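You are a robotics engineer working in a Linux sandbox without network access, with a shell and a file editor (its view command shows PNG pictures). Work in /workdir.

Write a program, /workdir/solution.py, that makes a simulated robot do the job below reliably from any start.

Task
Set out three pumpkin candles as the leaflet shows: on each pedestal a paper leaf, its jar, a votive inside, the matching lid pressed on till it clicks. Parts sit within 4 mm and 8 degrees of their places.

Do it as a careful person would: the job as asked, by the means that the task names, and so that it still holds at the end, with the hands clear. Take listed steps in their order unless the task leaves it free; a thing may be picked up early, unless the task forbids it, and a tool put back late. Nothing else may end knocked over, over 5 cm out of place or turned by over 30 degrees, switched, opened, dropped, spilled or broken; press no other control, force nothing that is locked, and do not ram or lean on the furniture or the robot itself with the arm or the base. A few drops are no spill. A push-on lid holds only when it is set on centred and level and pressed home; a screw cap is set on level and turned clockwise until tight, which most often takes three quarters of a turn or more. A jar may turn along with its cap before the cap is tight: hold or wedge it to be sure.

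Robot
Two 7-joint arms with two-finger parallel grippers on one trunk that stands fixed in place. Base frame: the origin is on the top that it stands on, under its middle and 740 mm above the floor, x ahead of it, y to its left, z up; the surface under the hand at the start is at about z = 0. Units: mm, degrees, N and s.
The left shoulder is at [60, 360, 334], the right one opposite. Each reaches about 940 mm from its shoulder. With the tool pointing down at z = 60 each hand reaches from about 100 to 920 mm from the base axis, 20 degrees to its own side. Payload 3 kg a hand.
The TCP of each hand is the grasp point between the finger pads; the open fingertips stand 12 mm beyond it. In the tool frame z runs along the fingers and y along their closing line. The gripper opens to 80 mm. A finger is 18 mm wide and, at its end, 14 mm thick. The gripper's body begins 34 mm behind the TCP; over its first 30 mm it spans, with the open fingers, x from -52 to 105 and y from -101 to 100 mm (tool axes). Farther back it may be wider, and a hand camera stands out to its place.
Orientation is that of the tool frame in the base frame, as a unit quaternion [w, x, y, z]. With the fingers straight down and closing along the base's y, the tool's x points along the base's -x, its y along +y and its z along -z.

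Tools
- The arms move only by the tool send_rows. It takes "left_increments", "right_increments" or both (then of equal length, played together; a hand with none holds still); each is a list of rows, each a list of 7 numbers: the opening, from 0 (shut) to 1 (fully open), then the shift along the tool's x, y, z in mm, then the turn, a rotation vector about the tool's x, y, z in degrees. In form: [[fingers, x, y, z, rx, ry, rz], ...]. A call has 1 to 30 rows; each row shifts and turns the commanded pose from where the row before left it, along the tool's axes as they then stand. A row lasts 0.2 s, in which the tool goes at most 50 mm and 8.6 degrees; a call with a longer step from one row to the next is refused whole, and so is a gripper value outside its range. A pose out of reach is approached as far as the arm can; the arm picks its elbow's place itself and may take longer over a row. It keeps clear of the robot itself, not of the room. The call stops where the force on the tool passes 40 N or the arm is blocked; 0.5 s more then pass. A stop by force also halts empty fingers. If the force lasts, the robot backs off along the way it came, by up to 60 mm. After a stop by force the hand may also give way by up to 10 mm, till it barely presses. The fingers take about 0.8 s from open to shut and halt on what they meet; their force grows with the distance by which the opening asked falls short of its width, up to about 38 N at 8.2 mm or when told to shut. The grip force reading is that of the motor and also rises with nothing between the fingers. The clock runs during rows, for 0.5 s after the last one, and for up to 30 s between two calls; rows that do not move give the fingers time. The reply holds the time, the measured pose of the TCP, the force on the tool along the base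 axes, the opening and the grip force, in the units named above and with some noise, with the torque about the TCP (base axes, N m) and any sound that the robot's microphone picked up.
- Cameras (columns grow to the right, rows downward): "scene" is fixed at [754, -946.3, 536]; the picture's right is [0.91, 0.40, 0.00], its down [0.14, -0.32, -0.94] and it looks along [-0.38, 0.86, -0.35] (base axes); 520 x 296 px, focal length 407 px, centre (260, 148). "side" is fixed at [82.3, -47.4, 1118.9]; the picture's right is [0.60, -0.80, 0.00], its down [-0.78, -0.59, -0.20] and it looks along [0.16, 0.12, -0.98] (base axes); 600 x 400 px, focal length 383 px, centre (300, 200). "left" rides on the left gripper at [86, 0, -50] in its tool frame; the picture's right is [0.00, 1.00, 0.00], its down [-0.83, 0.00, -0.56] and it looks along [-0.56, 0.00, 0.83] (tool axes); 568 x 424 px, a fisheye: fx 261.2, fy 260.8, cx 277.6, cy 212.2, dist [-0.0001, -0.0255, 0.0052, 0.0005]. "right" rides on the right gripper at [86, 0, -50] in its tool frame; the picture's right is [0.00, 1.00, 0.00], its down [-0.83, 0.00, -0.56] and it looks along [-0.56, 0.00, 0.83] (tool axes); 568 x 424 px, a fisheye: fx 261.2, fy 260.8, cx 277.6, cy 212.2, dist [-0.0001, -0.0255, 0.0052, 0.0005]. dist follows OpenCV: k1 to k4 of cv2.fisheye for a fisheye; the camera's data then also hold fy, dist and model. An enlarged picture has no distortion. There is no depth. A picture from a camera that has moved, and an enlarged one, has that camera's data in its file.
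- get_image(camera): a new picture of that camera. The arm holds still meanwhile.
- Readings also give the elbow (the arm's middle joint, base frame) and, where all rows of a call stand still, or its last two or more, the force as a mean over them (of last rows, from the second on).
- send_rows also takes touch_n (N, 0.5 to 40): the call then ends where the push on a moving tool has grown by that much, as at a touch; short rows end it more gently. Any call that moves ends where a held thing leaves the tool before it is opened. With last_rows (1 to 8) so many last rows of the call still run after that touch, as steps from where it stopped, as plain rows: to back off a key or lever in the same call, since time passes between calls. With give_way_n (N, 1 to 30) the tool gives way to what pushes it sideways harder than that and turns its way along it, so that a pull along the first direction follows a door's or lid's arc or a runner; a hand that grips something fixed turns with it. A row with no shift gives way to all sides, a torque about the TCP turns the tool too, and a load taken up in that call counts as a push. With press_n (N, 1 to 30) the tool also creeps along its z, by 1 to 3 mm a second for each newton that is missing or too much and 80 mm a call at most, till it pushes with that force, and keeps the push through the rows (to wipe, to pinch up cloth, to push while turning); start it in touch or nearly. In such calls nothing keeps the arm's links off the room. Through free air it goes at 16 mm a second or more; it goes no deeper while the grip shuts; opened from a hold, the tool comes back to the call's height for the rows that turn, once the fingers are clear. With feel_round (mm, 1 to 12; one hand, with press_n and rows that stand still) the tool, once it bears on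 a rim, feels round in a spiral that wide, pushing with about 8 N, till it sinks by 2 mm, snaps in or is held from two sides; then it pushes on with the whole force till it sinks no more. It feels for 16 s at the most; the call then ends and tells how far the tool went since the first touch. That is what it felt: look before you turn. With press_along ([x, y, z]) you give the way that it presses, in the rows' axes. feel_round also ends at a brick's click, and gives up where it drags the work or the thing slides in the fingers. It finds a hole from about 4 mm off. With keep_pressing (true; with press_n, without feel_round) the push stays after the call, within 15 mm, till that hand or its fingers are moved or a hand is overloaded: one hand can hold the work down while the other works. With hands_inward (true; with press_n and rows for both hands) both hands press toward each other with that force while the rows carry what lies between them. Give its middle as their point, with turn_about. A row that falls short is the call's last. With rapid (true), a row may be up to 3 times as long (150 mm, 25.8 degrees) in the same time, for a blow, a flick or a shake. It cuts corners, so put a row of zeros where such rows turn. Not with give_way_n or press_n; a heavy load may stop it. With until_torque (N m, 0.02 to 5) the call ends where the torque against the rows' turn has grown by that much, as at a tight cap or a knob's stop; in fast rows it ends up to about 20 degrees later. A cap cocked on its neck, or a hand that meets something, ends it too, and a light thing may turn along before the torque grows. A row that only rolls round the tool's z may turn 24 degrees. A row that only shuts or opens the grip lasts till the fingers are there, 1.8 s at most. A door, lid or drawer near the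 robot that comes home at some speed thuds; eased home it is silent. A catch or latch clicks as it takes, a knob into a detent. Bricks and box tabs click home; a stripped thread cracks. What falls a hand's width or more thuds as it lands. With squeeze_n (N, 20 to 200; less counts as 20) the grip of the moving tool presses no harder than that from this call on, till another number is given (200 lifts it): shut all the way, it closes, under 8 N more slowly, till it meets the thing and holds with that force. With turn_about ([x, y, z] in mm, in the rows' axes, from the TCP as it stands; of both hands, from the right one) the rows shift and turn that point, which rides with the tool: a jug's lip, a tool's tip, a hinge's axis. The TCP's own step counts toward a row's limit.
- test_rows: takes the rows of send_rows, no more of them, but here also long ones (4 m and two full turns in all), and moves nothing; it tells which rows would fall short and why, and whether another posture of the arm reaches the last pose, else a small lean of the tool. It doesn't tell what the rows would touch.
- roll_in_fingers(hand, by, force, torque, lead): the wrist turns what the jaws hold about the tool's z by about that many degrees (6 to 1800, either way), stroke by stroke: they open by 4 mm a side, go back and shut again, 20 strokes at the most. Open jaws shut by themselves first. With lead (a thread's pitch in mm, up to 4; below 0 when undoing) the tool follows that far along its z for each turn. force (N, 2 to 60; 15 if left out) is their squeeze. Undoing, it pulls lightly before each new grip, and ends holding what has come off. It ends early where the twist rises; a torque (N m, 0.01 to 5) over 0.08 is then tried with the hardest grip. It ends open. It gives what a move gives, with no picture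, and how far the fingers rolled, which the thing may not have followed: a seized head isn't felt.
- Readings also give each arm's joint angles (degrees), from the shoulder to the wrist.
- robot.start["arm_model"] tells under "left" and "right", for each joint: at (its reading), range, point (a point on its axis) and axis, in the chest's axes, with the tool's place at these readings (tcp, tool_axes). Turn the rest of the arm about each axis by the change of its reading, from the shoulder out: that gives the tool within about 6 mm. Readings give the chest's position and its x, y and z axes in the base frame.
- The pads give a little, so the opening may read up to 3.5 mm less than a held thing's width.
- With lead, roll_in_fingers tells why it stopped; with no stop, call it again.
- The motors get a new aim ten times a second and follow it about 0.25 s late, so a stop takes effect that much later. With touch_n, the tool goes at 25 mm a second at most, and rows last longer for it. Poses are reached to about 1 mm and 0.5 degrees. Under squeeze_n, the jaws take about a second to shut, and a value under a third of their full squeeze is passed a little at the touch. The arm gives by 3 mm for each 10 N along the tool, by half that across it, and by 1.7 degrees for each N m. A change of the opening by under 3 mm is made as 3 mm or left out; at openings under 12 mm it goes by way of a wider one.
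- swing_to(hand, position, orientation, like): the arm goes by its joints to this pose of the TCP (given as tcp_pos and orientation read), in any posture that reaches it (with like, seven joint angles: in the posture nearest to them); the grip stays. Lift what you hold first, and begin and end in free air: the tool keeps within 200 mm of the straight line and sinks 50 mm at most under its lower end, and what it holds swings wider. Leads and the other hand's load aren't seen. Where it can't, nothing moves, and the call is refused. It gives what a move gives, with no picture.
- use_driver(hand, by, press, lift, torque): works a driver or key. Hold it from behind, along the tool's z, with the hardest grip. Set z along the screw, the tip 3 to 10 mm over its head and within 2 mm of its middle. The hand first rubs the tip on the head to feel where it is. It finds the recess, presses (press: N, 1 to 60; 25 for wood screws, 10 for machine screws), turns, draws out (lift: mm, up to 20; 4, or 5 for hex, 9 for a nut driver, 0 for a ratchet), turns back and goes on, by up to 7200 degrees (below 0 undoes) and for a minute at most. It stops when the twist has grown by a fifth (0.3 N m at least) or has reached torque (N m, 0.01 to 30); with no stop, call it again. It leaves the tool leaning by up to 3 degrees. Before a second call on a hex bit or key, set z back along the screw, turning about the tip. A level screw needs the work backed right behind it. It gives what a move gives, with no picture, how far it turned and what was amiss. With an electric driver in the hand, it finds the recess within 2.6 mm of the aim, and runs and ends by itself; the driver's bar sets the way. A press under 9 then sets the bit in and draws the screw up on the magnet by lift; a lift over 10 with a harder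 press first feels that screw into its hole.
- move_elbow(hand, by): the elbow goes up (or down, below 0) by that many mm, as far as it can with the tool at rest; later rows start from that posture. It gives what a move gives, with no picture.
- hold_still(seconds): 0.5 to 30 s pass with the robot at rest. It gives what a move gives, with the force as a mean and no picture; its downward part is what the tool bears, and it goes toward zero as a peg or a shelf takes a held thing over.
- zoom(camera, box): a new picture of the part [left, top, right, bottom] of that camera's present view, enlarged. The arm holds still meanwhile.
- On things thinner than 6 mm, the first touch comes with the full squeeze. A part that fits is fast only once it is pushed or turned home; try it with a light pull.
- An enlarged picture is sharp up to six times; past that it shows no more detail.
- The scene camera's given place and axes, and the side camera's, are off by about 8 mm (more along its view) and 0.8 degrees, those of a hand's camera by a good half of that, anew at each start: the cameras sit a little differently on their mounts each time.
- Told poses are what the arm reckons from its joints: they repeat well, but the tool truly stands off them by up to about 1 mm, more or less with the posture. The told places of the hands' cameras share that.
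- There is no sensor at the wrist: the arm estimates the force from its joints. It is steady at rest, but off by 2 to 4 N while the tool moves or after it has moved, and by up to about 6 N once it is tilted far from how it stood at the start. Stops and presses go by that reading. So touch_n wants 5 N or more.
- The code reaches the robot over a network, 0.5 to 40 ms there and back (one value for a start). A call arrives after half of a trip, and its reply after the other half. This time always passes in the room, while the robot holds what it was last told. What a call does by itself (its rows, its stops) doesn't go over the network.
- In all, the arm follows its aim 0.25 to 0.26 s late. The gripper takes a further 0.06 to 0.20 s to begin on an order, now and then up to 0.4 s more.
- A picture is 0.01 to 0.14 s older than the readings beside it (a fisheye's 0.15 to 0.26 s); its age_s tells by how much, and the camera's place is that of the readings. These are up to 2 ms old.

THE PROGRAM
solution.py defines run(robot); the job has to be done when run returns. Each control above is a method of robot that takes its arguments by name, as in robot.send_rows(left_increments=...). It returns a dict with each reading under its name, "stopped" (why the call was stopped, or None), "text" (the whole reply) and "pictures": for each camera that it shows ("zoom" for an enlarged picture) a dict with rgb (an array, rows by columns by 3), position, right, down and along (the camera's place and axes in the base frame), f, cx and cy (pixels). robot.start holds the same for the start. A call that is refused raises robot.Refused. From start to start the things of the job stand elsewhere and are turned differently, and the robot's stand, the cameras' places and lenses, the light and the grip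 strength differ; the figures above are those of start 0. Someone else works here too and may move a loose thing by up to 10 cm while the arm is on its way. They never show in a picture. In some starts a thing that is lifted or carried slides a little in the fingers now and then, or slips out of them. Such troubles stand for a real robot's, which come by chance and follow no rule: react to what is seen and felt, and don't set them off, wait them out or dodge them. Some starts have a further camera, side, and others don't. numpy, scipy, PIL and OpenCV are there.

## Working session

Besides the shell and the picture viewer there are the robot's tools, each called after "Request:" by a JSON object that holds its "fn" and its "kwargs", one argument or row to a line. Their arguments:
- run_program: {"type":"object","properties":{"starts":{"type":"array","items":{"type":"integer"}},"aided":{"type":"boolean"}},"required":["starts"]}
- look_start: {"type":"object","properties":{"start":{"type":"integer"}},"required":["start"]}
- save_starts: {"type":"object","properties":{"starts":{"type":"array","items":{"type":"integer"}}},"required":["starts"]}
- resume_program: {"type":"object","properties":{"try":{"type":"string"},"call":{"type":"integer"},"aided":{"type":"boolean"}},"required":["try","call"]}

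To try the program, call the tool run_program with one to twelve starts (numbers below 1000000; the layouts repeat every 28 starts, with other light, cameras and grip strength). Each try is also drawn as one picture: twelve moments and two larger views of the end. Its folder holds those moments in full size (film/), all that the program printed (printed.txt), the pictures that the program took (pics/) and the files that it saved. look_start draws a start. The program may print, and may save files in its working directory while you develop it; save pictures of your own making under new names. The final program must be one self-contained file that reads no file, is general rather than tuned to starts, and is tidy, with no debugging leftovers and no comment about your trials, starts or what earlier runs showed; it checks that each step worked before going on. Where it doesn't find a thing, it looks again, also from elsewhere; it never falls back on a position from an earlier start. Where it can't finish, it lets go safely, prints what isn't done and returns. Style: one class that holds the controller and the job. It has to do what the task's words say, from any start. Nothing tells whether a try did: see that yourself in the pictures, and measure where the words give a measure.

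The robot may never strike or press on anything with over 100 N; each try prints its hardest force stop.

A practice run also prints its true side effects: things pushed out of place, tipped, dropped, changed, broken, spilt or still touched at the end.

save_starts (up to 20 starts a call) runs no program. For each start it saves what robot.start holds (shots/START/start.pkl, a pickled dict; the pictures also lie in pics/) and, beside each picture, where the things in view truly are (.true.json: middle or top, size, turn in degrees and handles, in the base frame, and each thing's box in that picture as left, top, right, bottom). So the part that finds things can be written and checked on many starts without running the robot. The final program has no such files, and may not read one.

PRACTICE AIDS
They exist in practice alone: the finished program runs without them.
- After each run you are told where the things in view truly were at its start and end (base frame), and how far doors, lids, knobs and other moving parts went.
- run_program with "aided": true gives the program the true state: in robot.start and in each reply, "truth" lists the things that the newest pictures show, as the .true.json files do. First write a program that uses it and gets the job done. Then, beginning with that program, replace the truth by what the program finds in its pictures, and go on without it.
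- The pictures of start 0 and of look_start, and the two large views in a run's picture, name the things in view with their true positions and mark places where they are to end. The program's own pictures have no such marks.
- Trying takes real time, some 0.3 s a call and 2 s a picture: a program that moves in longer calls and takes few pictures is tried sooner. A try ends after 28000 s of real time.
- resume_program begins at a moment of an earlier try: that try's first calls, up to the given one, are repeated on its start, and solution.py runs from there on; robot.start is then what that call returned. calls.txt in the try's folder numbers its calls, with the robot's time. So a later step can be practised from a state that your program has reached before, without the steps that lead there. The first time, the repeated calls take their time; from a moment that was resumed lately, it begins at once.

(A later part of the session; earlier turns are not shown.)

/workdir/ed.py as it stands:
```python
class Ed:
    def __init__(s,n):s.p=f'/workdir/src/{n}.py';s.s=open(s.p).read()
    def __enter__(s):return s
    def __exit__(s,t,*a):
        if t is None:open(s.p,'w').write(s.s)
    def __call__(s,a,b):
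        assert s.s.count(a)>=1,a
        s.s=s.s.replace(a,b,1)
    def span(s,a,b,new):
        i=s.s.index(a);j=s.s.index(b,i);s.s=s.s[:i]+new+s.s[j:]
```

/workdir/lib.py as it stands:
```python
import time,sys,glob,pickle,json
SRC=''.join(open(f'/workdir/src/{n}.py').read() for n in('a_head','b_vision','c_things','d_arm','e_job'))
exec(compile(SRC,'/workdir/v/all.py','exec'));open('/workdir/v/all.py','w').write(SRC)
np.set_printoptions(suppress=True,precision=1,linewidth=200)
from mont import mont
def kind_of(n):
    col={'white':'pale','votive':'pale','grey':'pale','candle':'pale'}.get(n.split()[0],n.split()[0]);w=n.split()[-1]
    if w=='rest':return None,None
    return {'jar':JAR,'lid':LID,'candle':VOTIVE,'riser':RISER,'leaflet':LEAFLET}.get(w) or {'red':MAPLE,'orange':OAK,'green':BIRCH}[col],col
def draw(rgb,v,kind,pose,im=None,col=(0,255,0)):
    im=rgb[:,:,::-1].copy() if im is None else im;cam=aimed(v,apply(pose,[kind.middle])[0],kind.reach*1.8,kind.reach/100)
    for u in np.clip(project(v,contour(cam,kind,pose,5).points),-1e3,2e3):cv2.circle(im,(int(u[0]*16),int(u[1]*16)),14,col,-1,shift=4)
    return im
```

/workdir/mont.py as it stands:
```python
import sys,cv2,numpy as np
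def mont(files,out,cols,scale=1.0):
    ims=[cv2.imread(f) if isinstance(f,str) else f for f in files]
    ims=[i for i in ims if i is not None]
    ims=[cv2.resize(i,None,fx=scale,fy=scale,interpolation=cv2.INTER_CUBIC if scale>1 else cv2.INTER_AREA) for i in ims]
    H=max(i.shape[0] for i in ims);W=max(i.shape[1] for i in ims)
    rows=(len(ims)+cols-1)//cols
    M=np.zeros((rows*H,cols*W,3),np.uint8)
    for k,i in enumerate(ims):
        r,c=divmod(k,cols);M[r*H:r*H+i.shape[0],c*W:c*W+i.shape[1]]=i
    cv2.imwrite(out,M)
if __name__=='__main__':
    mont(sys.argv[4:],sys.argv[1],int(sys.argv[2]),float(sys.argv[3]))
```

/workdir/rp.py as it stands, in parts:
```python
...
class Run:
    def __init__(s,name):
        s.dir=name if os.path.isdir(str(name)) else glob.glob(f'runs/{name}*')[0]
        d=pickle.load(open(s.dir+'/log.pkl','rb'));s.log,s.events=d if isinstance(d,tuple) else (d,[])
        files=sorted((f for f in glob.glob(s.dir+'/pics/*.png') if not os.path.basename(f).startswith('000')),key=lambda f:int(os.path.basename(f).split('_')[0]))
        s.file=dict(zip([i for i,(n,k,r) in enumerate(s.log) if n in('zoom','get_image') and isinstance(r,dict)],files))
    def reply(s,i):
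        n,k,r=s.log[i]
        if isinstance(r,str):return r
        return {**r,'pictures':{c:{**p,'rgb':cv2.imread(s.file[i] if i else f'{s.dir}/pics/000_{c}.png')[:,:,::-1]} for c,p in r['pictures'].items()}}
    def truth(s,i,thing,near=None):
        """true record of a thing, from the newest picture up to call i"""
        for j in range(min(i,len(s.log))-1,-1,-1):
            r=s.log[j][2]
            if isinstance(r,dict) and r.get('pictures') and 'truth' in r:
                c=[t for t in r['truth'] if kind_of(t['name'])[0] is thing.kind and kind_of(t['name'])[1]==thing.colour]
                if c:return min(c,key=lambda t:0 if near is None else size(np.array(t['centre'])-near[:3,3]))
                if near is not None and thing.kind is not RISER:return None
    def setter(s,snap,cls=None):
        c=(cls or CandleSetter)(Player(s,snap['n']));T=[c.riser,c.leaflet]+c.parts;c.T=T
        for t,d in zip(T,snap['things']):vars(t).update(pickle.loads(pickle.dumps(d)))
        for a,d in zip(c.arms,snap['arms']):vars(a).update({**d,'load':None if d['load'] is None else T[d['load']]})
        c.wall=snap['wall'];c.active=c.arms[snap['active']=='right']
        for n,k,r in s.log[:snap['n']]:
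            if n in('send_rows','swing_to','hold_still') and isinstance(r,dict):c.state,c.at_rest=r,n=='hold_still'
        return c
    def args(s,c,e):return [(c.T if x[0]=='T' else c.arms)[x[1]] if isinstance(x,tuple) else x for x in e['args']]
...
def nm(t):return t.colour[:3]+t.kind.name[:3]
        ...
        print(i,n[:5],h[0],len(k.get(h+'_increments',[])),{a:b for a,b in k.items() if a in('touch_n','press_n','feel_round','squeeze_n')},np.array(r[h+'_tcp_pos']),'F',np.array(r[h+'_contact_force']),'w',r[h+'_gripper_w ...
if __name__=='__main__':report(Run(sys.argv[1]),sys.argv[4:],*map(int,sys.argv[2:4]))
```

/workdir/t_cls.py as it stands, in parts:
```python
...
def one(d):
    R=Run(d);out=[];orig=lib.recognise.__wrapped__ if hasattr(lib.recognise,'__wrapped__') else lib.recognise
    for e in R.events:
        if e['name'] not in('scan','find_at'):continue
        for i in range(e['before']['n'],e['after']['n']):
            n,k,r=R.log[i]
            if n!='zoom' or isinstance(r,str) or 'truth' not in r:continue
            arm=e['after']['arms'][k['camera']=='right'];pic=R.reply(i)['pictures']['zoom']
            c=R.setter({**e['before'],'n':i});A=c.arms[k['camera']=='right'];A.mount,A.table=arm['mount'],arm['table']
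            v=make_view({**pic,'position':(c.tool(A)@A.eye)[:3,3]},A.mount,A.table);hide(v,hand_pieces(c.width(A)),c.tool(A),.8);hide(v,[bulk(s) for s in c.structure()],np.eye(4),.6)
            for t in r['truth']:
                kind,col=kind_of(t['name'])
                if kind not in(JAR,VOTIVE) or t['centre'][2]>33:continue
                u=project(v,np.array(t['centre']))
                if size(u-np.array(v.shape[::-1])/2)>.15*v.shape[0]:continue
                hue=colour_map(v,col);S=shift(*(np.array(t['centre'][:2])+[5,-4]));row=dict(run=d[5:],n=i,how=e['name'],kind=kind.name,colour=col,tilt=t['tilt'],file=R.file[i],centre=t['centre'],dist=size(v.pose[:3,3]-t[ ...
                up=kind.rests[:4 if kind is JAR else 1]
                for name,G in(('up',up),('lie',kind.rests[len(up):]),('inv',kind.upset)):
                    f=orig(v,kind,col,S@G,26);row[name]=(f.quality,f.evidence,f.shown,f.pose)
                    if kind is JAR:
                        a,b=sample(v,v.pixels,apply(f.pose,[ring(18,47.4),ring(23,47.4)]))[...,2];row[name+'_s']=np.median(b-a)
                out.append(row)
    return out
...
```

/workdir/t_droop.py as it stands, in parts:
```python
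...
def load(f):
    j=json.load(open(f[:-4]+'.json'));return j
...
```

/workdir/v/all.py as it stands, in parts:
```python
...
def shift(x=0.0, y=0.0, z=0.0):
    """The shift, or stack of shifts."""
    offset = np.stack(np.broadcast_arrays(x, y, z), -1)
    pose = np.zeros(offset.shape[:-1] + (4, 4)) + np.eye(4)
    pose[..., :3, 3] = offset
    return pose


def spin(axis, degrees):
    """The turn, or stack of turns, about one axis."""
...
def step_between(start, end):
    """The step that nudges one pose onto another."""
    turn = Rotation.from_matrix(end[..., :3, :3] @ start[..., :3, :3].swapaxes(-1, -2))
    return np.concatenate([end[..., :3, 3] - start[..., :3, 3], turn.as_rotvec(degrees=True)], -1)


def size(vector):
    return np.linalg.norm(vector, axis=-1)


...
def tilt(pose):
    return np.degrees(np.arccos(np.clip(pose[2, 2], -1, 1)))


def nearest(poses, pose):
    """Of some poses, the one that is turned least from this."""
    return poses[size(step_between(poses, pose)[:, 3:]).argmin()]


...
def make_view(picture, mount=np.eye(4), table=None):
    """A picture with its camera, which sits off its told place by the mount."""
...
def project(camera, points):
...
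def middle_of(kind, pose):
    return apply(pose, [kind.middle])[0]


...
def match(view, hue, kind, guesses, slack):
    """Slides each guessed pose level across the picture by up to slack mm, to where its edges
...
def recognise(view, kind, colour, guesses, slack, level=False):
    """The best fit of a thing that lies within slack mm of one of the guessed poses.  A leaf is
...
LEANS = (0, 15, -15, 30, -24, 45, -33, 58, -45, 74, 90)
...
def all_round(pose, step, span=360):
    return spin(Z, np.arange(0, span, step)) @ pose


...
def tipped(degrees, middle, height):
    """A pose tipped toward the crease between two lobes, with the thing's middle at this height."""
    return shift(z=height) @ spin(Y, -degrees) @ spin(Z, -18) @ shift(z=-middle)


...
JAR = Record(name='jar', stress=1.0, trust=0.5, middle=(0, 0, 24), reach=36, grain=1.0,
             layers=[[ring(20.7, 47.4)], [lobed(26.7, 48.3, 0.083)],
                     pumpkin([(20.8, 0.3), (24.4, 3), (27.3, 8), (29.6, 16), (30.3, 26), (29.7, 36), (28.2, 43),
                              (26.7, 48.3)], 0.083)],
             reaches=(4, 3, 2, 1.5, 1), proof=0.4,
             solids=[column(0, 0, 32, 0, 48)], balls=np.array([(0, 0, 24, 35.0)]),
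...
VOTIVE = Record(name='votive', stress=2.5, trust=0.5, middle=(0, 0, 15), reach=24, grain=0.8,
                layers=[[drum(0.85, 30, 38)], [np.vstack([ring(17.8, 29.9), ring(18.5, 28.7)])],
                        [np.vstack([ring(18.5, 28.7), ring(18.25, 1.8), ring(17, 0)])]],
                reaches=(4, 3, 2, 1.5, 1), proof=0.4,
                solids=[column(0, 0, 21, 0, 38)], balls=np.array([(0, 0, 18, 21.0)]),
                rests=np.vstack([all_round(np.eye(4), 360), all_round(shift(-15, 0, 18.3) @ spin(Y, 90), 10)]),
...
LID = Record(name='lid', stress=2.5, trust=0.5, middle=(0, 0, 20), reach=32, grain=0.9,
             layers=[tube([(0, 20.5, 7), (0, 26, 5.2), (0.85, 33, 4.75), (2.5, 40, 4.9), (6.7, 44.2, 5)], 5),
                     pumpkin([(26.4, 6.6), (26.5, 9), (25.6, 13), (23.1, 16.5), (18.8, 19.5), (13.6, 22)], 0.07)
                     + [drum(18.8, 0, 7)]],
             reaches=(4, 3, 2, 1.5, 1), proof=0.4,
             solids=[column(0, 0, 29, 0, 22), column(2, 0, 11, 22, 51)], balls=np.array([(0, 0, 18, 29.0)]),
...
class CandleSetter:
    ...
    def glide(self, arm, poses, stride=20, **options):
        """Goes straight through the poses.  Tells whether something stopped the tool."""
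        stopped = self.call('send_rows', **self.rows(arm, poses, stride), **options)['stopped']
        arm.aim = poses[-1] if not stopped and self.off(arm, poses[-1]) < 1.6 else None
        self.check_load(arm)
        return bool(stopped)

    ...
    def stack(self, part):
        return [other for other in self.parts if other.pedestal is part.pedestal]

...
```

View /workdir/v/m.png

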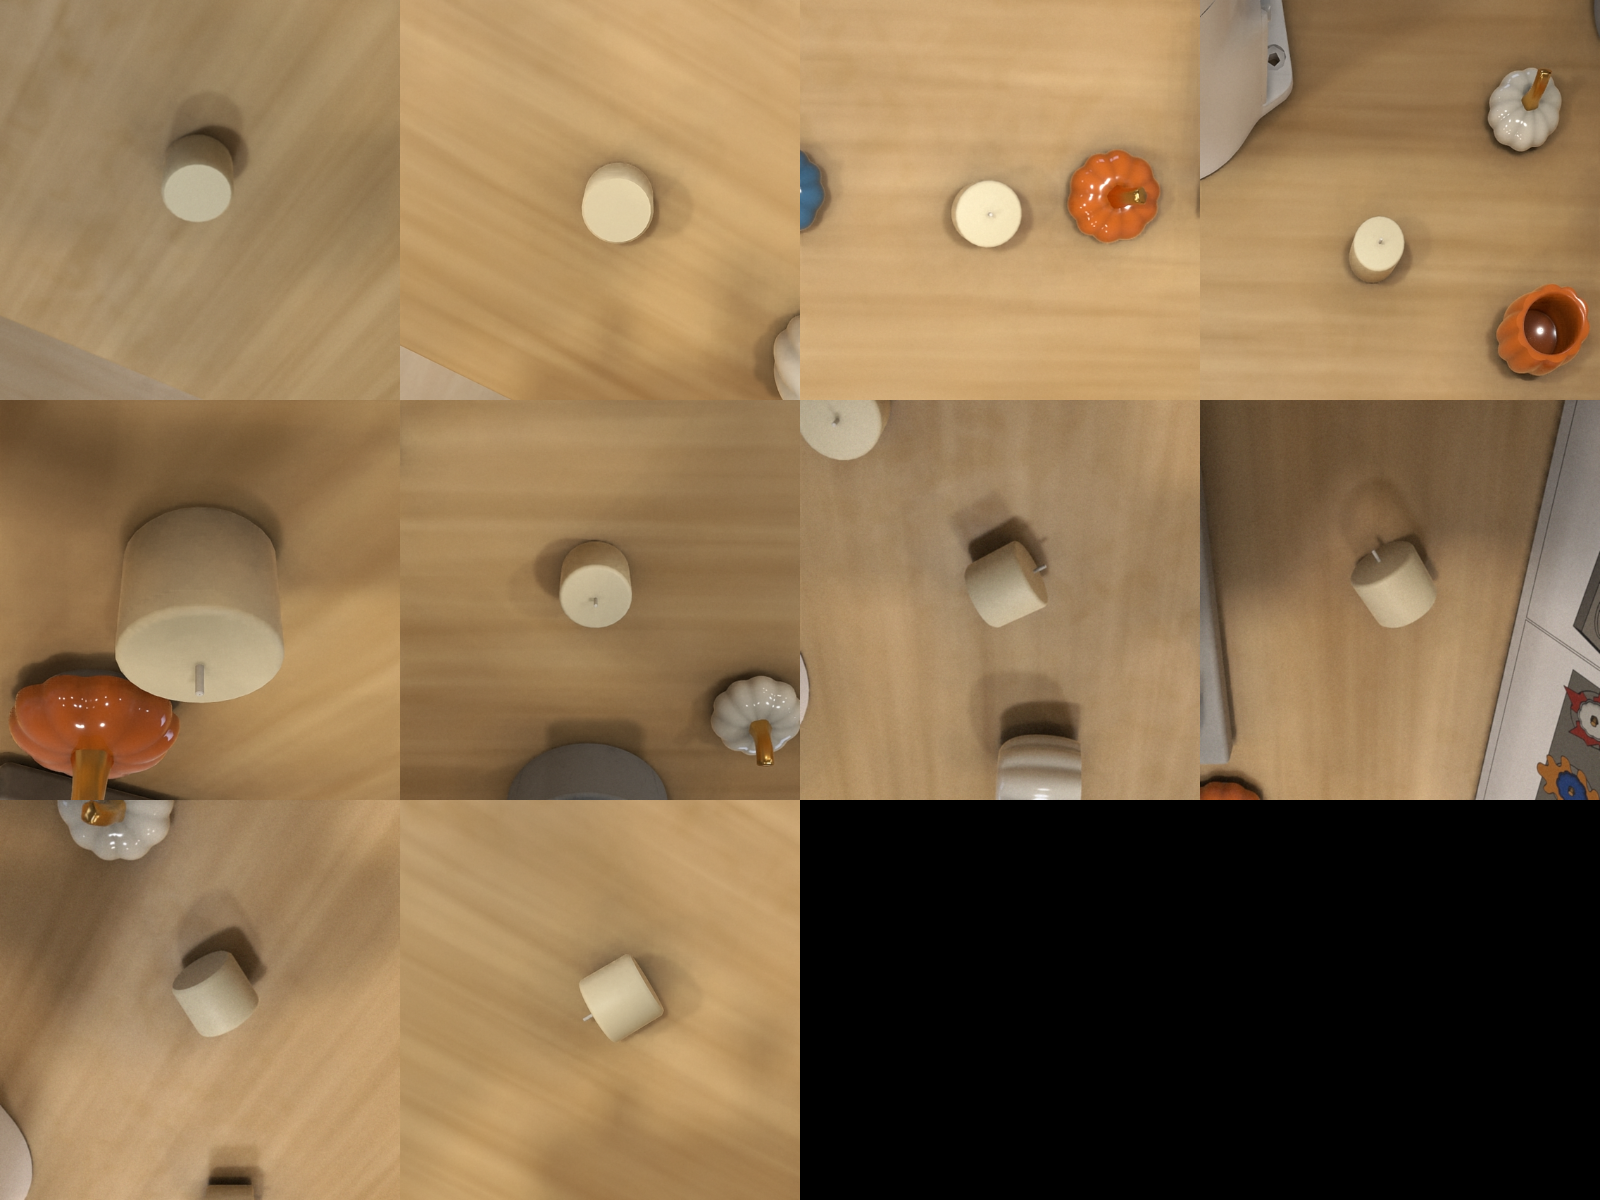

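```bash
cd /workdir; time OMP_NUM_THREADS=1 python t_cls.py v/c2.pkl 029 030 032 039; python - <<'E'
from rp import *
D=pickle.load(open('v/c1.pkl','rb'));ims=[]
for r in D:
    if r['kind']=='jar' and r['tilt']>150:
        R=Run(r['run']);pic=R.reply(r['n'])['pictures']['zoom'];k=R.log[r['n']][1]
        e=next(e for e in R.events if e['before']['n']<=r['n']<e['after']['n'] and e['name']==r['how']);arm=e['after']['arms'][k['camera']=='right']
        v=make_view(pic,arm['mount'],arm['table']);im=draw(pic['rgb'],v,JAR,r['inv'][3]);u=project(v,np.array(r['centre'])).astype(int);h=int(v.f[0]*50/r['dist'])
        im=cv2.resize(im[max(u[1]-h,0):u[1]+h,max(u[0]-h,0):u[0]+h],(400,400));cv2.putText(im,f"{r['inv'][0]:.2f}",(5,20),0,.7,(255,255,255));ims.append(im)
mont(ims,'v/m.png',4)
E
```

```text
real	1m59.309s
user	3m51.093s
sys	0m3.801s
```

View /workdir/v/m.png

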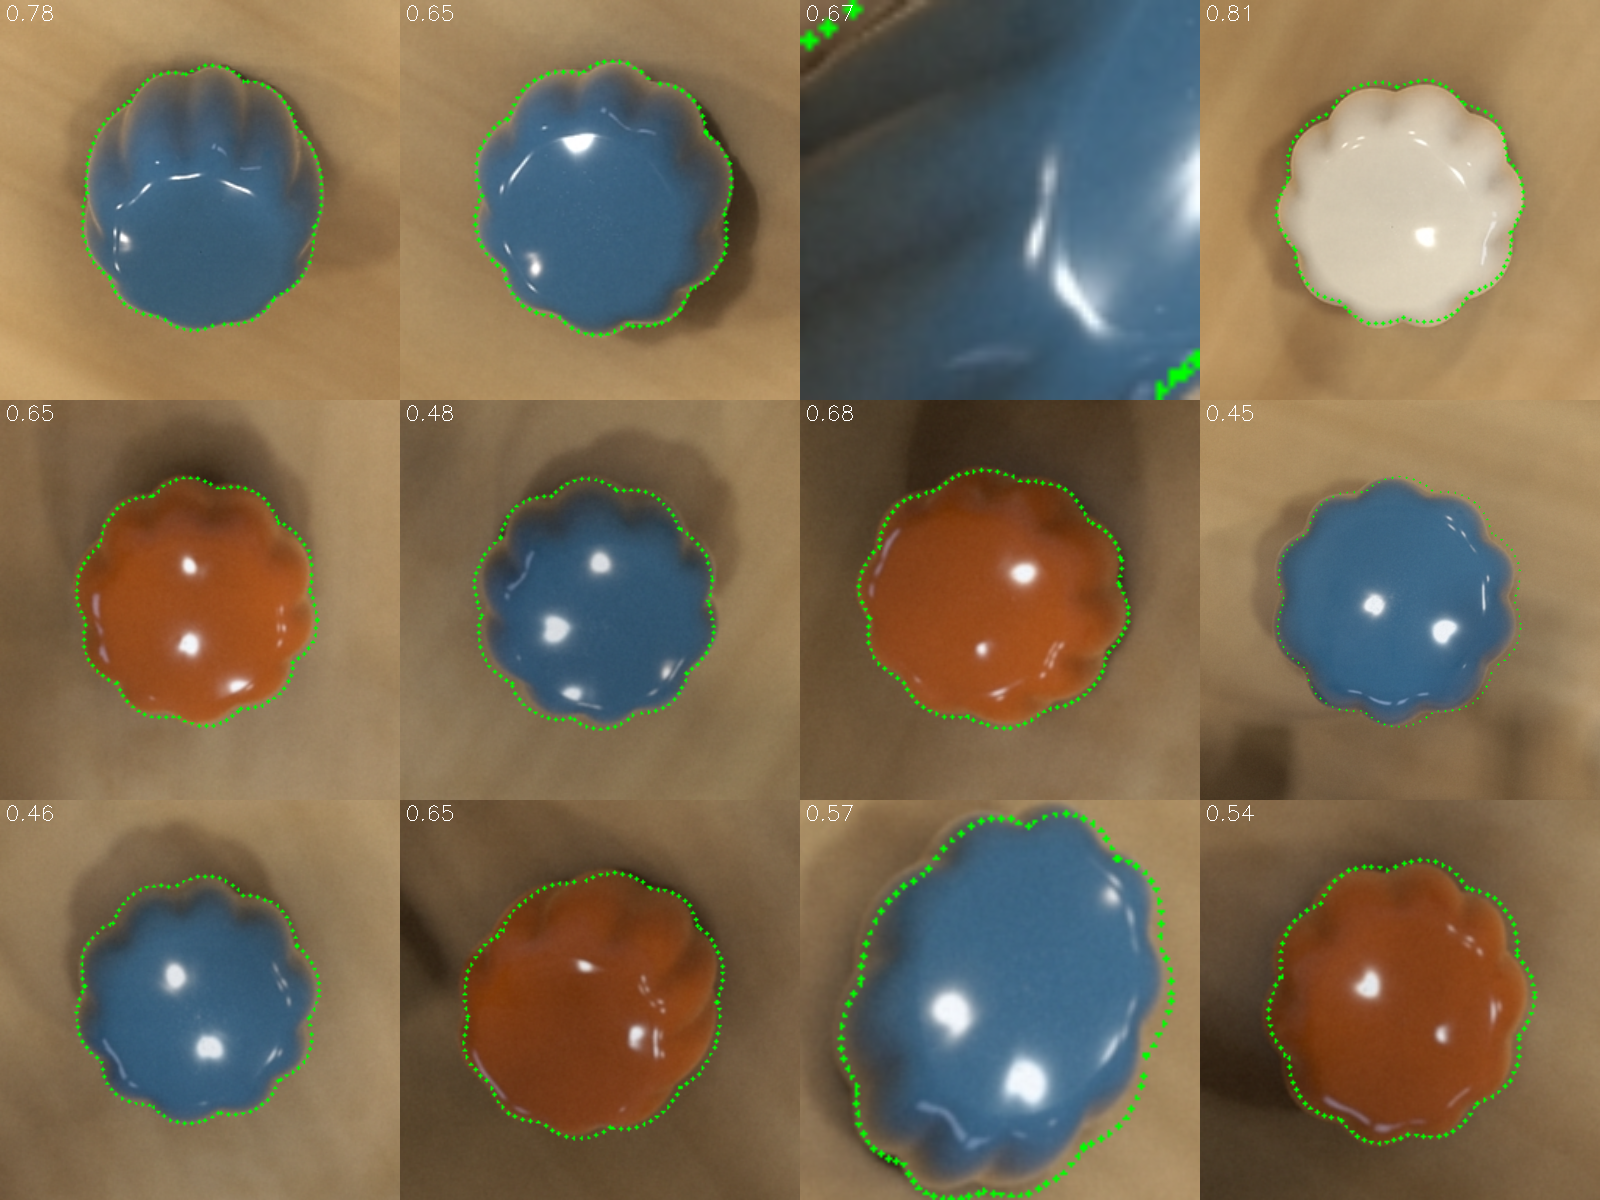

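```bash
cd /workdir; python - <<'E'
import pickle,numpy as np
np.set_printoptions(precision=2,suppress=True,linewidth=200)
D=pickle.load(open('v/c1.pkl','rb'))+pickle.load(open('v/c2.pkl','rb'))
for kind in('jar','votive'):
  for lo,hi in((0,10),(70,110),(150,181)):
    for how in('scan','find_at'):
      S=[r for r in D if r['kind']==kind and lo<=r['tilt']<hi and r['how']==how and r['up'][2]>.5]
      if not S:continue
      print(kind,lo,how,len(S))
      q={k:np.array([r[k][0] for r in S]) for k in('up','lie','inv')};e={k:np.array([r[k][1] for r in S]) for k in q}
      best='up' if lo==0 else 'lie' if lo==70 else 'inv'
      print('   q',np.sort(q[best])[:6],np.median(q[best]).round(2))
      for k in q:
        if k!=best:print('   vs',k,'dq',np.sort(q[best]-q[k])[:8],'de',np.sort(e[best]-e[k])[:8].round())
      if kind=='jar':print('   mouth',np.sort([r['up_s'] for r in S])[[0,1,2,3,-2,-1] if len(S)>4 else [0,-1]])
E
```

```text
jar 0 scan 57
   q [0.63 0.64 0.64 0.65 0.66 0.67] 0.77
   vs lie dq [0.05 0.11 0.11 0.12 0.14 0.16 0.16 0.17] de [71. 75. 82. 87. 87. 88. 89. 92.]
   vs inv dq [-0.09 -0.07 -0.04 -0.03 -0.03 -0.03 -0.02 -0.01] de [67. 68. 71. 76. 77. 77. 82. 83.]
   mouth [0.42 0.43 0.55 0.55 0.9  1.01]
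jar 0 find_at 98
   q [0.64 0.65 0.65 0.66 0.66 0.66] 0.76
   vs lie dq [0.06 0.07 0.11 0.13 0.13 0.14 0.15 0.15] de [ 8. 33. 42. 47. 50. 55. 55. 58.]
   vs inv dq [-0.06 -0.06 -0.02  0.01  0.02  0.05  0.06  0.07] de [17. 60. 64. 65. 70. 70. 71. 72.]
   mouth [0.26 0.32 0.34 0.35 0.96 1.01]
jar 70 scan 10
   q [0.67 0.71 0.72 0.73 0.75 0.75] 0.75
   vs up dq [0.13 0.33 0.33 0.35 0.38 0.38 0.42 0.43] de [  8.  75.  77. 114. 116. 126. 139. 140.]
   vs inv dq [0.13 0.19 0.24 0.29 0.32 0.33 0.34 0.39] de [ 58.  69.  70. 104. 107. 109. 119. 144.]
   mouth [-0.07 -0.07 -0.07 -0.07 -0.03 -0.02]
jar 70 find_at 6
   q [0.74 0.77 0.81 0.82 0.82 0.84] 0.82
   vs up dq [0.3  0.32 0.34 0.5  0.57 0.62] de [ 36.  49.  67.  83. 149. 188.]
   vs inv dq [0.21 0.27 0.28 0.44 0.5  0.51] de [ 47.  62.  62.  70. 115. 129.]
   mouth [-0.03  0.01  0.03  0.04  0.04  0.05]
jar 150 scan 11
   q [0.46 0.48 0.54 0.57 0.65 0.65] 0.65
   vs up dq [-0.01  0.08  0.08  0.09  0.18  0.2   0.2   0.21] de [-37. -17. -15.   4.   5.  11.  17.  22.]
   vs lie dq [0.05 0.07 0.07 0.09 0.16 0.16 0.16 0.18] de [-25. -15.   3.   7.   9.   9.  17.  24.]
   mouth [-0.12 -0.1  -0.1  -0.06  0.02  0.06]
jar 150 find_at 1
   q [0.45] 0.45
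   vs up dq [0.09] de [16.]
   vs lie dq [0.08] de [15.]
   mouth [-0.03 -0.03]
votive 0 scan 69
   q [0.73 0.78 0.8  0.82 0.82 0.82] 0.86
   vs lie dq [0.02 0.03 0.06 0.07 0.07 0.1  0.13 0.14] de [31. 38. 41. 44. 46. 47. 48. 53.]
   vs inv dq [-0.05 -0.04 -0.03 -0.03 -0.02 -0.01 -0.01 -0.  ] de [11. 17. 23. 26. 28. 28. 32. 33.]
votive 0 find_at 78
   q [0.82 0.84 0.84 0.84 0.84 0.85] 0.91
   vs lie dq [0.22 0.22 0.24 0.24 0.25 0.25 0.25 0.26] de [61. 66. 69. 69. 72. 74. 74. 75.]
   vs inv dq [-0.07 -0.04 -0.04 -0.03 -0.02 -0.01  0.    0.  ] de [23. 32. 35. 37. 37. 37. 39. 39.]
votive 70 scan 5
   q [0.75 0.77 0.78 0.79 0.88] 0.78
   vs up dq [0.35 0.39 0.41 0.44 0.49] de [77. 81. 81. 87. 88.]
   vs inv dq [0.29 0.33 0.34 0.39 0.41] de [73. 74. 78. 78. 80.]
votive 70 find_at 2
   q [0.9  0.91] 0.91
   vs up dq [0.67 0.68] de [104. 106.]
   vs inv dq [0.41 0.48] de [55. 66.]
votive 150 scan 2
   q [0.78 0.82] 0.8
   vs up dq [0.23 0.23] de [11. 15.]
   vs lie dq [0.04 0.34] de [-1. 38.]
```

```bash
cd /workdir; python - <<'E'
import pickle,numpy as np
np.set_printoptions(precision=2,suppress=True,linewidth=200)
D=pickle.load(open('v/c1.pkl','rb'))+pickle.load(open('v/c2.pkl','rb'))
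def L(f):return f[1]/(f[0]-.35) if abs(f[0]-.35)>.004 else 300
for ch in(.35,.45,.5,.55,.6,.65):
  print('chance',ch)
  for kind in('jar','votive'):
    for lo,hi,best in((0,10,'up'),(70,110,'lie'),(150,181,'inv')):
      S=[r for r in D if r['kind']==kind and lo<=r['tilt']<hi and r['up'][2]>.5]
      m=np.array([[L(r[k])*(r[k][0]-ch) for k in [best]+[k for k in('up','lie','inv') if k!=best]] for r in S])
      print('  ',kind,best,np.sort(m[:,0]-m[:,1:].max(1))[:7].round())
F=pickle.load(open('v/f3.pkl','rb'))
bad=lambda r:r['run']=='040_start1417' and r['colour']=='orange' and r['n']>64
for ch in(.45,.5,.55,.6):
  d=lambda r:L((r['q'],r['ev']))*(r['q']-ch)-L((r['q2'],r['ev2']))*(r['q2']-ch)
  st=lambda r:r['pose'][2,2]>.9
  print(ch,'bad',np.sort([d(r) for r in F if bad(r) and st(r)]).round())
  for kind in('jar','votive'):
    for on in(0,1):print('    ',kind,on,np.sort([d(r) for r in F if not bad(r) and st(r) and r['kind']==kind and r['q']>.4 and (r['pose'][2,3]>20)==on])[:8].round())
E
```

```text
chance 0.35
   jar up [ 8. 33. 42. 47. 50. 55. 55.]
   jar lie [ 8. 36. 49. 58. 62. 69. 70.]
   jar inv [-37. -25. -17. -15.   3.   5.   7.]
   votive up [11. 17. 23. 23. 26. 28. 28.]
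   votive lie [55. 66. 73. 74. 77. 78. 78.]
   votive inv [-1. 11.]
chance 0.45
   jar up [ 9. 35. 39. 42. 44. 44. 45.]
   jar lie [26. 47. 53. 62. 62. 63. 71.]
   jar inv [-9. -6.  2.  9. 20. 25. 26.]
   votive up [ 9. 13. 20. 21. 21. 22. 22.]
   votive lie [57. 67. 67. 69. 70. 72. 72.]
   votive inv [ 0. 19.]
chance 0.5
   jar up [ 8. 28. 31. 33. 34. 36. 36.]
   jar lie [35. 47. 51. 61. 62. 62. 71.]
   jar inv [ 4.  6. 11. 22. 29. 33. 34.]
   votive up [ 8. 11. 17. 19. 19. 19. 20.]
   votive lie [58. 64. 65. 68. 68. 68. 69.]
   votive inv [ 1. 23.]
chance 0.55
   jar up [ 5. 13. 17. 19. 22. 25. 25.]
   jar lie [42. 47. 48. 58. 62. 62. 72.]
   jar inv [14. 19. 20. 35. 37. 39. 42.]
   votive up [ 7.  9. 14. 14. 16. 16. 16.]
   votive lie [60. 60. 61. 64. 66. 66. 69.]
   votive inv [ 2. 27.]
chance 0.6
   jar up [-1.  2.  4.  5. 11. 12. 12.]
   jar lie [35. 46. 47. 55. 62. 62. 73.]
   jar inv [23. 28. 34. 45. 45. 48. 51.]
   votive up [ 6.  7. 10. 11. 12. 13. 13.]
   votive lie [56. 57. 60. 61. 63. 65. 70.]
   votive inv [ 3. 31.]
chance 0.65
   jar up [-15.  -9.  -9.  -1.  -1.  -0.  -0.]
   jar lie [28. 43. 47. 52. 62. 62. 73.]
   jar inv [33. 36. 46. 51. 54. 59. 61.]
   votive up [ 5.  5.  6.  8.  8. 10. 10.]
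   votive lie [52. 53. 56. 60. 62. 63. 70.]
   votive inv [ 4. 34.]
0.45 bad [-53. -52. -46. -44. -39. -37. -35. -34. -30. -29. -29. -28. -24. -21. -20. -12. -11.  -9.  -9.  -3.  -2.   3.   5.  13.  19.]
     jar 0 [-1. 27. 27. 30. 40. 42. 43. 44.]
     jar 1 [36. 47. 49. 49. 49. 49. 50. 50.]
     votive 0 [11. 15. 16. 18. 19. 21. 21. 22.]
     votive 1 [-29. -15.  -9.  -8.  -8.  -4.  -4.  -3.]
0.5 bad [-65. -64. -58. -55. -51. -48. -46. -46. -44. -43. -40. -40. -36. -36. -33. -25. -25. -23. -22. -18. -16. -11. -10.  -3.   3.]
     jar 0 [-11.  16.  26.  27.  30.  31.  32.  32.]
     jar 1 [24. 33. 34. 37. 38. 39. 40. 40.]
     votive 0 [10. 11. 11. 14. 16. 18. 19. 19.]
     votive 1 [-33. -17. -13. -12. -10.  -8.  -7.  -7.]
0.55 bad [-77. -76. -70. -67. -63. -60. -59. -58. -57. -55. -52. -52. -51. -48. -45. -40. -37. -36. -35. -33. -31. -26. -23. -19. -12.]
     jar 0 [-22.   6.  18.  20.  21.  22.  23.  24.]
     jar 1 [12. 17. 20. 23. 25. 25. 29. 30.]
     votive 0 [ 7.  7.  9. 10. 13. 14. 15. 16.]
     votive 1 [-37. -19. -17. -17. -13. -11. -11. -10.]
0.6 bad [-89. -88. -82. -78. -76. -74. -72. -69. -69. -67. -66. -64. -64. -60. -58. -55. -50. -48. -48. -48. -46. -42. -36. -35. -27.]
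     jar 0 [-32.  -5.   5.   9.  10.  11.  12.  15.]
     jar 1 [-0.  0.  6.  6.  9. 12. 18. 18.]
     votive 0 [ 2.  3.  5.  8. 10. 10. 11. 13.]
     votive 1 [-42. -22. -21. -21. -15. -15. -14. -13.]
```

```bash
cd /workdir; cat t_regr.py; echo ======; cat t_mg.py; echo =====; cat t_ev.py
```

```text
"""all zooms of logged scans: does any toppled-lid guess win where it should not?"""
from rp import *
import lib
orig=lib.recognise
UP=all_round(np.eye(4),12);TP=all_round(TOPPLED,10)
for d in sorted(sum((glob.glob(f'runs/{a}*') for a in sys.argv[1:]),[])):
    R=Run(d);n=0
    for e in R.events:
        if e['name']!='scan' or 'error' in e:continue
        c=R.setter(e['before'])
        for p in c.parts:p.hold=p.kind.hold
        a=R.args(c,e)
        def rec(view,kind,colour,g,s,level=False):
            global n
            f=orig(view,kind,colour,g,s,level)
            if kind is LID:
                n+=1
                if tilt(f.pose)>60 and f.quality>0.4:print('  ',d[5:],e['after']['n'],colour,middle_of(kind,f.pose),round(tilt(f.pose)),round(f.quality,2),round(f.shown,2),round(f.evidence),flush=True)
            return f
        lib.recognise=rec
        try:c.scan(*a)
        except Exception as x:print('  err',repr(x));continue
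        for t,b in zip(c.T,e['after']['things']):
            if (t.pose is None)!=(b['pose'] is None) or t.pose is not None and size(step_between(t.pose,b['pose'])[:3])>3:print('DIFF',d[5:],e['after']['n'],nm(t),None if t.pose is None else (t.pose[:3,3],tilt(t.pose)),None if b['pose'] is None else b['pose'][:3,3],flush=True)
    print(d[5:],n,flush=True)
======
"""replay measure_grip of logged runs; compare with the logged result; then with a falsified grip"""
from rp import *
rng=np.random.default_rng(1)
for d in sorted(sum((glob.glob(f'runs/{a}*') for a in sys.argv[1:]),[])):
    R=Run(d)
    for e in R.events:
        if e['name']!='measure_grip':continue
        c=R.setter(e['before']);arm=R.args(c,e)[0];g0=arm.grip;old=e['after']['arms'][arm.name=='right']['grip']
        ok=c.measure_grip(arm);ch=size(step_between(g0,arm.grip));df=size(step_between(old,arm.grip))
        if df>.5 or ch>12 or not ok:print(d[5:],e['after']['n'],nm(arm.load),ok,'change',round(ch),'diff',round(df,1),err(arm.load,c.tool(arm)@inv(arm.grip),R.truth(e['after']['n'],arm.load,c.tool(arm)@inv(arm.grip))))
        if arm.load.level==0 and arm.grip[0,0]>0:
            true=arm.grip;c=R.setter(e['before']);arm=R.args(c,e)[0];a=rng.uniform(-55,55);y=rng.uniform(-15,15);z=rng.uniform(-4,15)
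            arm.grip=shift(true[0,3])@spin(Z,y)@shift(-true[0,3])@true@spin(Y,a)@shift(z=z)
            ok=c.measure_grip(arm);print('   falsified',nm(arm.load),round(a),round(y),round(z),ok,round(size(step_between(true,arm.grip)),1))
=====
from rp import *
R=Run(sys.argv[1]);pat=sys.argv[2]
for e in R.events:
    if e['name'] in('pick','place','drag','nudge') and pat in e.get('error',''):
        a,b=e['before']['n'],e['after']['n'];print('##',e['name'],a,b,e['error']);report(R,None,a,b);moves(R,max(a,b-9),b)
```

```bash
cd /workdir; python - <<'E'
from ed import Ed
with Ed('c_things') as r:
    r("#   upset     how it lies upside down; across: the grips on it then, and edge: how it is set down from them\n",
      "#   across    the same if it lies upside down, and edge: how it is then set down, to settle the right way up\n#             or on its side\n")
    r('''             rests=np.vstack([all_round(np.eye(4), 9, 36),
                              all_round(shift(-24, 0, 27) @ spin(Y, 87) @ spin(Z, 18), 10)]),
''','''             rests=np.vstack([all_round(np.eye(4), 9, 36), all_round(tipped(86, 24, 28.7), 10),
                              all_round(tipped(180, 24, 24.3), 9, 36)]),
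''')
    r("upset=all_round(tipped(180, 24, 24.3), 9, 36), ","")
    r("rests=np.vstack([all_round(np.eye(4), 360), all_round(shift(-15, 0, 18.3) @ spin(Y, 90), 10)]),",
      "rests=np.array([np.eye(4), *all_round(tipped(90, 15, 18.3), 10), tipped(180, 15, 15)]),")
    r("upset=all_round(tipped(180, 15, 15), 360), ","")
    r('''             rests=all_round(np.eye(4), 12), turns=all_round(np.eye(4), 360),
             hold=hold(3, 24.5, 9.2, 200, LEANS, askew=6.0, slant=17.0),
             upset=all_round(tipped(130, 20, 15.2), 10), ''','''             rests=np.vstack([all_round(np.eye(4), 12), all_round(tipped(130, 20, 15.2), 10)]),
             turns=all_round(np.eye(4), 360), hold=hold(3, 24.5, 9.2, 200, LEANS, askew=6.0, slant=17.0),
             ''')
with Ed('b_vision') as r:
    r("CHANCE = 0.35 ","CHANCE = 0.5  ")
    r('''    best = max(map(refine, match(view, hue, kind, guesses, slack)[:4]), key=lambda found: found.evidence)
''','''    ranked = match(view, hue, kind, guesses, slack)
    upside_down = [pose for pose in ranked[4:] if tilt(pose) > 170]    # has few edges, and so ranks low
    best = max(map(refine, [*ranked[:4], *upside_down[:2]]), key=lambda found: found.evidence)
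''')
with Ed('e_job') as r:
    r('''        if part.kind is LID:    # if it is missing from now on, it may have toppled
            part.rests = np.vstack([LID.rests, LID.upset])
''','')
    r("shift(*spot[:2]) @ one.rests, 26) for one in unlike)","shift(*spot[:2]) @ kind.rests, 26) for kind in kinds)")
    r("recognise(close, one.kind, colour,","recognise(close, kind, colour,")
    r("unlike = {id(part.kind): part for part in alike}.values()","kinds = {id(part.kind): part.kind for part in alike}.values()")
    r('''hold=stack[level][0].hold, rests=stack[level][0].rests, pose=None, mounted=False,
                             done=False, staged=False, tries=0, misses=0, daring=0, shunned=[])''',
      '''hold=stack[level][0].hold, pose=None, mounted=False, done=False, staged=False,
                             fallen=False, tries=0, misses=0, daring=0, shunned=[])''')
    r('''        """The pose of a part that is expected near this one, or None if it is not there."""
''','''        """The pose of a part that is expected near this one, or None if it is not there.  What may have
        fallen is tried any way up."""
''')
    r('''@ inv(middle) @ pose
''','''@ inv(middle) @ pose
        if part.fallen:
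            guesses = np.vstack([guesses, shift(*middle[:2, 3]) @ part.kind.rests])
''')
    r('''        part.pose, part.mounted, part.done = None, False, False
        self.unseen =''','''        part.pose, part.mounted, part.done, part.fallen = None, False, False, True
        self.unseen =''')
    r('''        part.pose, part.mounted, part.done = None, False, False
        self.glide(arm, way_up)''','''        part.pose, part.mounted, part.done, part.fallen = None, False, False, False
        self.glide(arm, way_up)''')
E
cat > t_regr.py <<'E'
"""replay all scans / find_at / measure_grip of logged runs with the present code; print differences"""
from rp import *
from multiprocessing import Pool
NAMES=sys.argv[1].split(',')
def one(d):
    R=Run(d);out=[];n=0
    for e in R.events:
        if e['name'] not in NAMES or 'error' in e:continue
        c=R.setter(e['before']);a=R.args(c,e);i=e['after']['n'];n+=1
        if e['name']=='scan':
            # zooms are looked up by where they aim, as the blobs tried may differ
            Zs=[j for j in range(e['before']['n'],i) if R.log[j][0] in('zoom','get_image')]
            class P:
                Refused=Refused
                def hold_still(s,**k):return next(R.reply(j) for j in range(e['before']['n'],i) if R.log[j][0]=='hold_still')
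                def get_image(s,**k):return R.reply(Zs[0])
                def zoom(s,camera,box):
                    j=min((j for j in Zs if R.log[j][0]=='zoom'),key=lambda j:size(np.subtract(R.log[j][1]['box'],box)),default=None)
                    if j is None or size(np.subtract(R.log[j][1]['box'],box))>20:return {'pictures':{'zoom':R.reply(Zs[0])['pictures'][camera]}}
                    return R.reply(j)
            c.robot=P()
        try:res=getattr(c,e['name'])(*a,**e['kw'])
        except Exception as x:out.append(f'  err {d[5:]} {i} {x!r}');continue
        f=lambda t,P:None if P is None else (middle_of(t.kind,P).round(),round(tilt(P)))
        def differ(t,p,q,tol):
            if p is None or q is None:return (p is None)!=(q is None)
            s=step_between(nearest(p@t.kind.turns,q),q);return size(middle_of(t.kind,p)-middle_of(t.kind,q))>tol or (abs(tilt(p)-tilt(q)) if t.kind is VOTIVE or tilt(p)>45 else size(s[3:]))>3*tol
        def tr(t,P):
            x=R.truth(i,t,P) if P is not None else None;return x and (x['centre'],x['tilt'])
        if e['name']=='scan':
            for t,b in list(zip(c.T,e['after']['things']))[2:]:
                if differ(t,t.pose,b['pose'],3):out.append(f"scan {d[5:]} {i} {nm(t)} new {f(t,t.pose)} old {f(t,b['pose'])} true {tr(t,t.pose if t.pose is not None else b['pose'])}")
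        elif e['name']=='find_at':
            if differ(a[1],res,e.get('result'),1):out.append(f"find {d[5:]} {i} {nm(a[1])} new {f(a[1],res)} old {f(a[1],e.get('result'))} true {tr(a[1],a[2])}")
        else:
            old=e['after']['arms'][a[0].name=='right']['grip']
            if size(step_between(old,a[0].grip))>1 or res!=e.get('result',res):out.append(f"grip {d[5:]} {i} {nm(a[0].load)} {res} {step_between(old,a[0].grip)}")
    return '\n'.join(out+[f'{d[5:]} {n}'])
if __name__=='__main__':
    for s in Pool(2).imap(one,sorted(sum((glob.glob(f'runs/{a}*') for a in sys.argv[2:]),[]))):print(s,flush=True)
E
time OMP_NUM_THREADS=1 python t_regr.py scan 041 040 039
```

```text
039_start1302 2
039_start1307 3
039_start1316 2
039_start1320 4
040_start1410 2
040_start1411 3
040_start1412 3
040_start1413 4
040_start1414 3
scan 040_start1415 51 orajar new None old (array([412., 404.,  24.]), 0) true None
040_start1415 2
040_start1416 2
scan 040_start1417 178 orajar new (array([257., 363.,  24.]), 180) old (array([262., 361.,  20.]), 91) true None
scan 040_start1417 182 orajar new None old (array([257., 363.,  24.]), 0) true None
scan 040_start1417 194 orajar new (array([257., 362.,  24.]), 180) old (array([255., 358.,  26.]), 87) true None
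scan 040_start1417 228 orajar new (array([256., 358.,  24.]), 84) old (array([261., 364.,  25.]), 90) true None
scan 040_start1417 233 orajar new (array([257., 363.,  24.]), 180) old None true None
scan 040_start1417 253 orajar new (array([257., 363.,  24.]), 180) old (array([256., 366.,  28.]), 85) true None
scan 040_start1417 257 orajar new None old (array([257., 362.,  24.]), 0) true None
scan 040_start1417 274 orajar new (array([257., 363.,  24.]), 180) old (array([255., 358.,  27.]), 86) true None
scan 040_start1417 278 orajar new (array([257., 362.,  24.]), 180) old (array([258., 363.,  23.]), 87) true None
scan 040_start1417 282 orajar new (array([257., 363.,  24.]), 180) old (array([259., 362.,  25.]), 88) true None
scan 040_start1417 286 orajar new (array([257., 362.,  24.]), 180) old (array([262., 362.,  23.]), 88) true None
scan 040_start1417 319 orajar new None old (array([257., 364.,  24.]), 0) true None
040_start1417 18
040_start1418 2
scan 041_start1302 210 blujar new (array([ 544., -347.,   24.]), 180) old None true ([544.0, -347.0, 24.0], 180)
scan 041_start1302 235 blujar new (array([ 544., -346.,   24.]), 180) old None true ([544.0, -347.0, 24.0], 180)
scan 041_start1302 266 blujar new (array([ 544., -342.,   24.]), 180) old (array([ 544., -342.,   24.]), 85) true ([542.0, -340.0, 24.0], 180)
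041_start1302 14
scan 041_start1307 106 paljar new (array([ 583., -124.,   24.]), 180) old None true ([583.0, -124.0, 24.0], 180)
scan 041_start1307 163 paljar new None old (array([ 571., -125.,   30.]), 84) true ([583.0, -124.0, 24.0], 180)
scan 041_start1307 193 orajar new (array([150., -60.,  24.]), 180) old None true ([151.0, -60.0, 24.0], 180)
scan 041_start1307 269 orajar new (array([104., -58.,  24.]), 180) old None true ([105.0, -58.0, 24.0], 180)
scan 041_start1307 269 blujar new None old (array([216., -45.,  20.]), 87) true ([218.0, -47.0, 24.0], 180)
scan 041_start1307 279 orajar new (array([103., -58.,  24.]), 180) old None true ([105.0, -58.0, 24.0], 180)
scan 041_start1307 302 orajar new (array([104., -58.,  24.]), 180) old (array([104., -57.,  24.]), 0) true ([105.0, -58.0, 24.0], 180)
scan 041_start1307 302 blujar new None old (array([215., -46.,  24.]), 0) true ([218.0, -47.0, 24.0], 180)
scan 041_start1307 363 palvot new (array([ 388., -265.,   15.]), 180) old (array([ 389., -268.,   10.]), 108) true ([388.0, -264.0, 12.0], 180)
scan 041_start1307 427 palvot new (array([ 558., -270.,   15.]), 180) old (array([ 557., -271.,   15.]), 0) true ([558.0, -271.0, 12.0], 180)
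041_start1307 24
real	2m7.597s
user	3m52.431s
sys	0m2.648s
```

```bash
cd /workdir; cat > t_one.py <<'E'
from rp import *
import lib
orig=lib.recognise;ims=[]
for spec in sys.argv[1:]:
    d,n=spec.split(':');R=Run(d);e=next(e for e in R.events if e['name'] in('scan','find_at') and e['after']['n']==int(n))
    c=R.setter(e['before']);a=R.args(c,e);print(spec)
    def rec(view,kind,colour,g,s,level=False):
        f=orig(view,kind,colour,g,s,level);print('  ',colour,kind.name,middle_of(kind,f.pose).round(),round(tilt(f.pose)),'q %.2f e %.0f shown %.2f'%(f.quality,f.evidence,f.shown),R.file[c.robot.n-1][-12:]);return f
    lib.recognise=rec
    try:getattr(c,e['name'])(*a,**e['kw'])
    except Exception as x:print(repr(x))
E
python t_one.py 040_start1415:51 040_start1417:182 040_start1417:228 040_start1417:257 040_start1417:319 041_start1307:163 041_start1307:269 041_start1307:302 | grep -v -E "^   (red|green)" | head -120
```

```text
040_start1415:51
   orange leaf [ 67. 533.   9.] 16 q 0.84 e 175 shown 1.00 057_zoom.png
   orange jar [ 58. 533.  28.] 86 q 0.59 e 35 shown 1.00 057_zoom.png
   orange lid [ 35. 542.  20.] 0 q 0.67 e 57 shown 1.00 057_zoom.png
   orange leaf [441. 421.   9.] 1 q 0.32 e -103 shown 1.00 058_zoom.png
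   orange jar [412. 404.  24.] 0 q 0.61 e 52 shown 1.00 058_zoom.png
   orange lid [417. 405.  20.] 0 q 0.68 e 58 shown 1.00 058_zoom.png
   pale jar [ 47. 207.  24.] 0 q 0.88 e 162 shown 1.00 059_zoom.png
   pale votive [ 26. 201.  17.] 84 q 0.51 e 2 shown 1.00 059_zoom.png
   pale lid [ 24. 199.  20.] 0 q 0.56 e 21 shown 1.00 059_zoom.png
   pale jar [389. 296.  24.] 180 q 0.32 e -34 shown 1.00 060_zoom.png
   pale votive [397. 287.  15.] 0 q 0.96 e 62 shown 1.00 060_zoom.png
   pale lid [406. 292.  17.] 129 q 0.40 e -22 shown 1.00 060_zoom.png
040_start1417:182
   orange leaf [259. 365.   8.] 6 q 0.42 e -44 shown 1.00 211_zoom.png
   orange jar [258. 363.  24.] 180 q 0.53 e 5 shown 1.00 211_zoom.png
   orange lid [255. 362.  20.] 0 q 0.59 e 27 shown 1.00 211_zoom.png
040_start1417:228
   orange leaf [252. 370.   9.] 8 q 0.50 e 2 shown 1.00 261_zoom.png
   orange jar [256. 358.  24.] 84 q 0.62 e 46 shown 1.00 261_zoom.png
   orange lid [252. 381.  15.] 125 q 0.63 e 23 shown 1.00 261_zoom.png
040_start1417:257
   orange leaf [268. 363.   7.] 1 q 0.39 e -63 shown 1.00 292_zoom.png
   orange jar [257. 363.  24.] 180 q 0.46 e -8 shown 1.00 292_zoom.png
   orange lid [257. 360.  20.] 0 q 0.55 e 14 shown 1.00 292_zoom.png
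040_start1417:319
   orange leaf [265. 366.   6.] 7 q 0.41 e -50 shown 1.00 359_zoom.png
   orange jar [257. 363.  24.] 180 q 0.56 e 12 shown 1.00 359_zoom.png
   orange lid [255. 362.  20.] 0 q 0.54 e 12 shown 1.00 359_zoom.png
041_start1307:163
   orange leaf [ 324. -320.    7.] 1 q 0.17 e -191 shown 1.00 191_zoom.png
   orange jar [ 329. -304.   25.] 86 q 0.75 e 86 shown 1.00 191_zoom.png
   orange lid [ 336. -303.   20.] 0 q 0.48 e -6 shown 1.00 191_zoom.png
   pale jar [ 582. -124.   24.] 180 q 0.93 e 43 shown 0.46 192_zoom.png
   pale votive [ 569. -133.   22.] 83 q 0.58 e 7 shown 0.51 192_zoom.png
   pale lid [ 579. -126.   18.] 126 q 0.62 e 11 shown 0.56 192_zoom.png
041_start1307:269
   blue jar [216. -44.  25.] 85 q 0.51 e 3 shown 1.00 306_zoom.png
   blue lid [228. -56.  17.] 134 q 0.57 e 12 shown 1.00 306_zoom.png
   orange leaf [101. -63.   6.] 2 q 0.27 e -134 shown 1.00 307_zoom.png
   orange jar [104. -58.  24.] 180 q 0.68 e 38 shown 1.00 307_zoom.png
   orange lid [ 91. -65.  18.] 132 q 0.58 e 13 shown 1.00 307_zoom.png
041_start1307:302
   blue jar [216. -48.  24.] 180 q 0.55 e 10 shown 1.00 341_zoom.png
   blue lid [230. -51.  14.] 139 q 0.59 e 15 shown 1.00 341_zoom.png
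   orange leaf [ 90. -53.   8.] 0 q 0.18 e -135 shown 0.73 342_zoom.png
   orange jar [104. -58.  24.] 180 q 0.54 e 9 shown 1.00 342_zoom.png
   orange lid [103. -54.  20.] 0 q 0.49 e -2 shown 1.00 342_zoom.png
```

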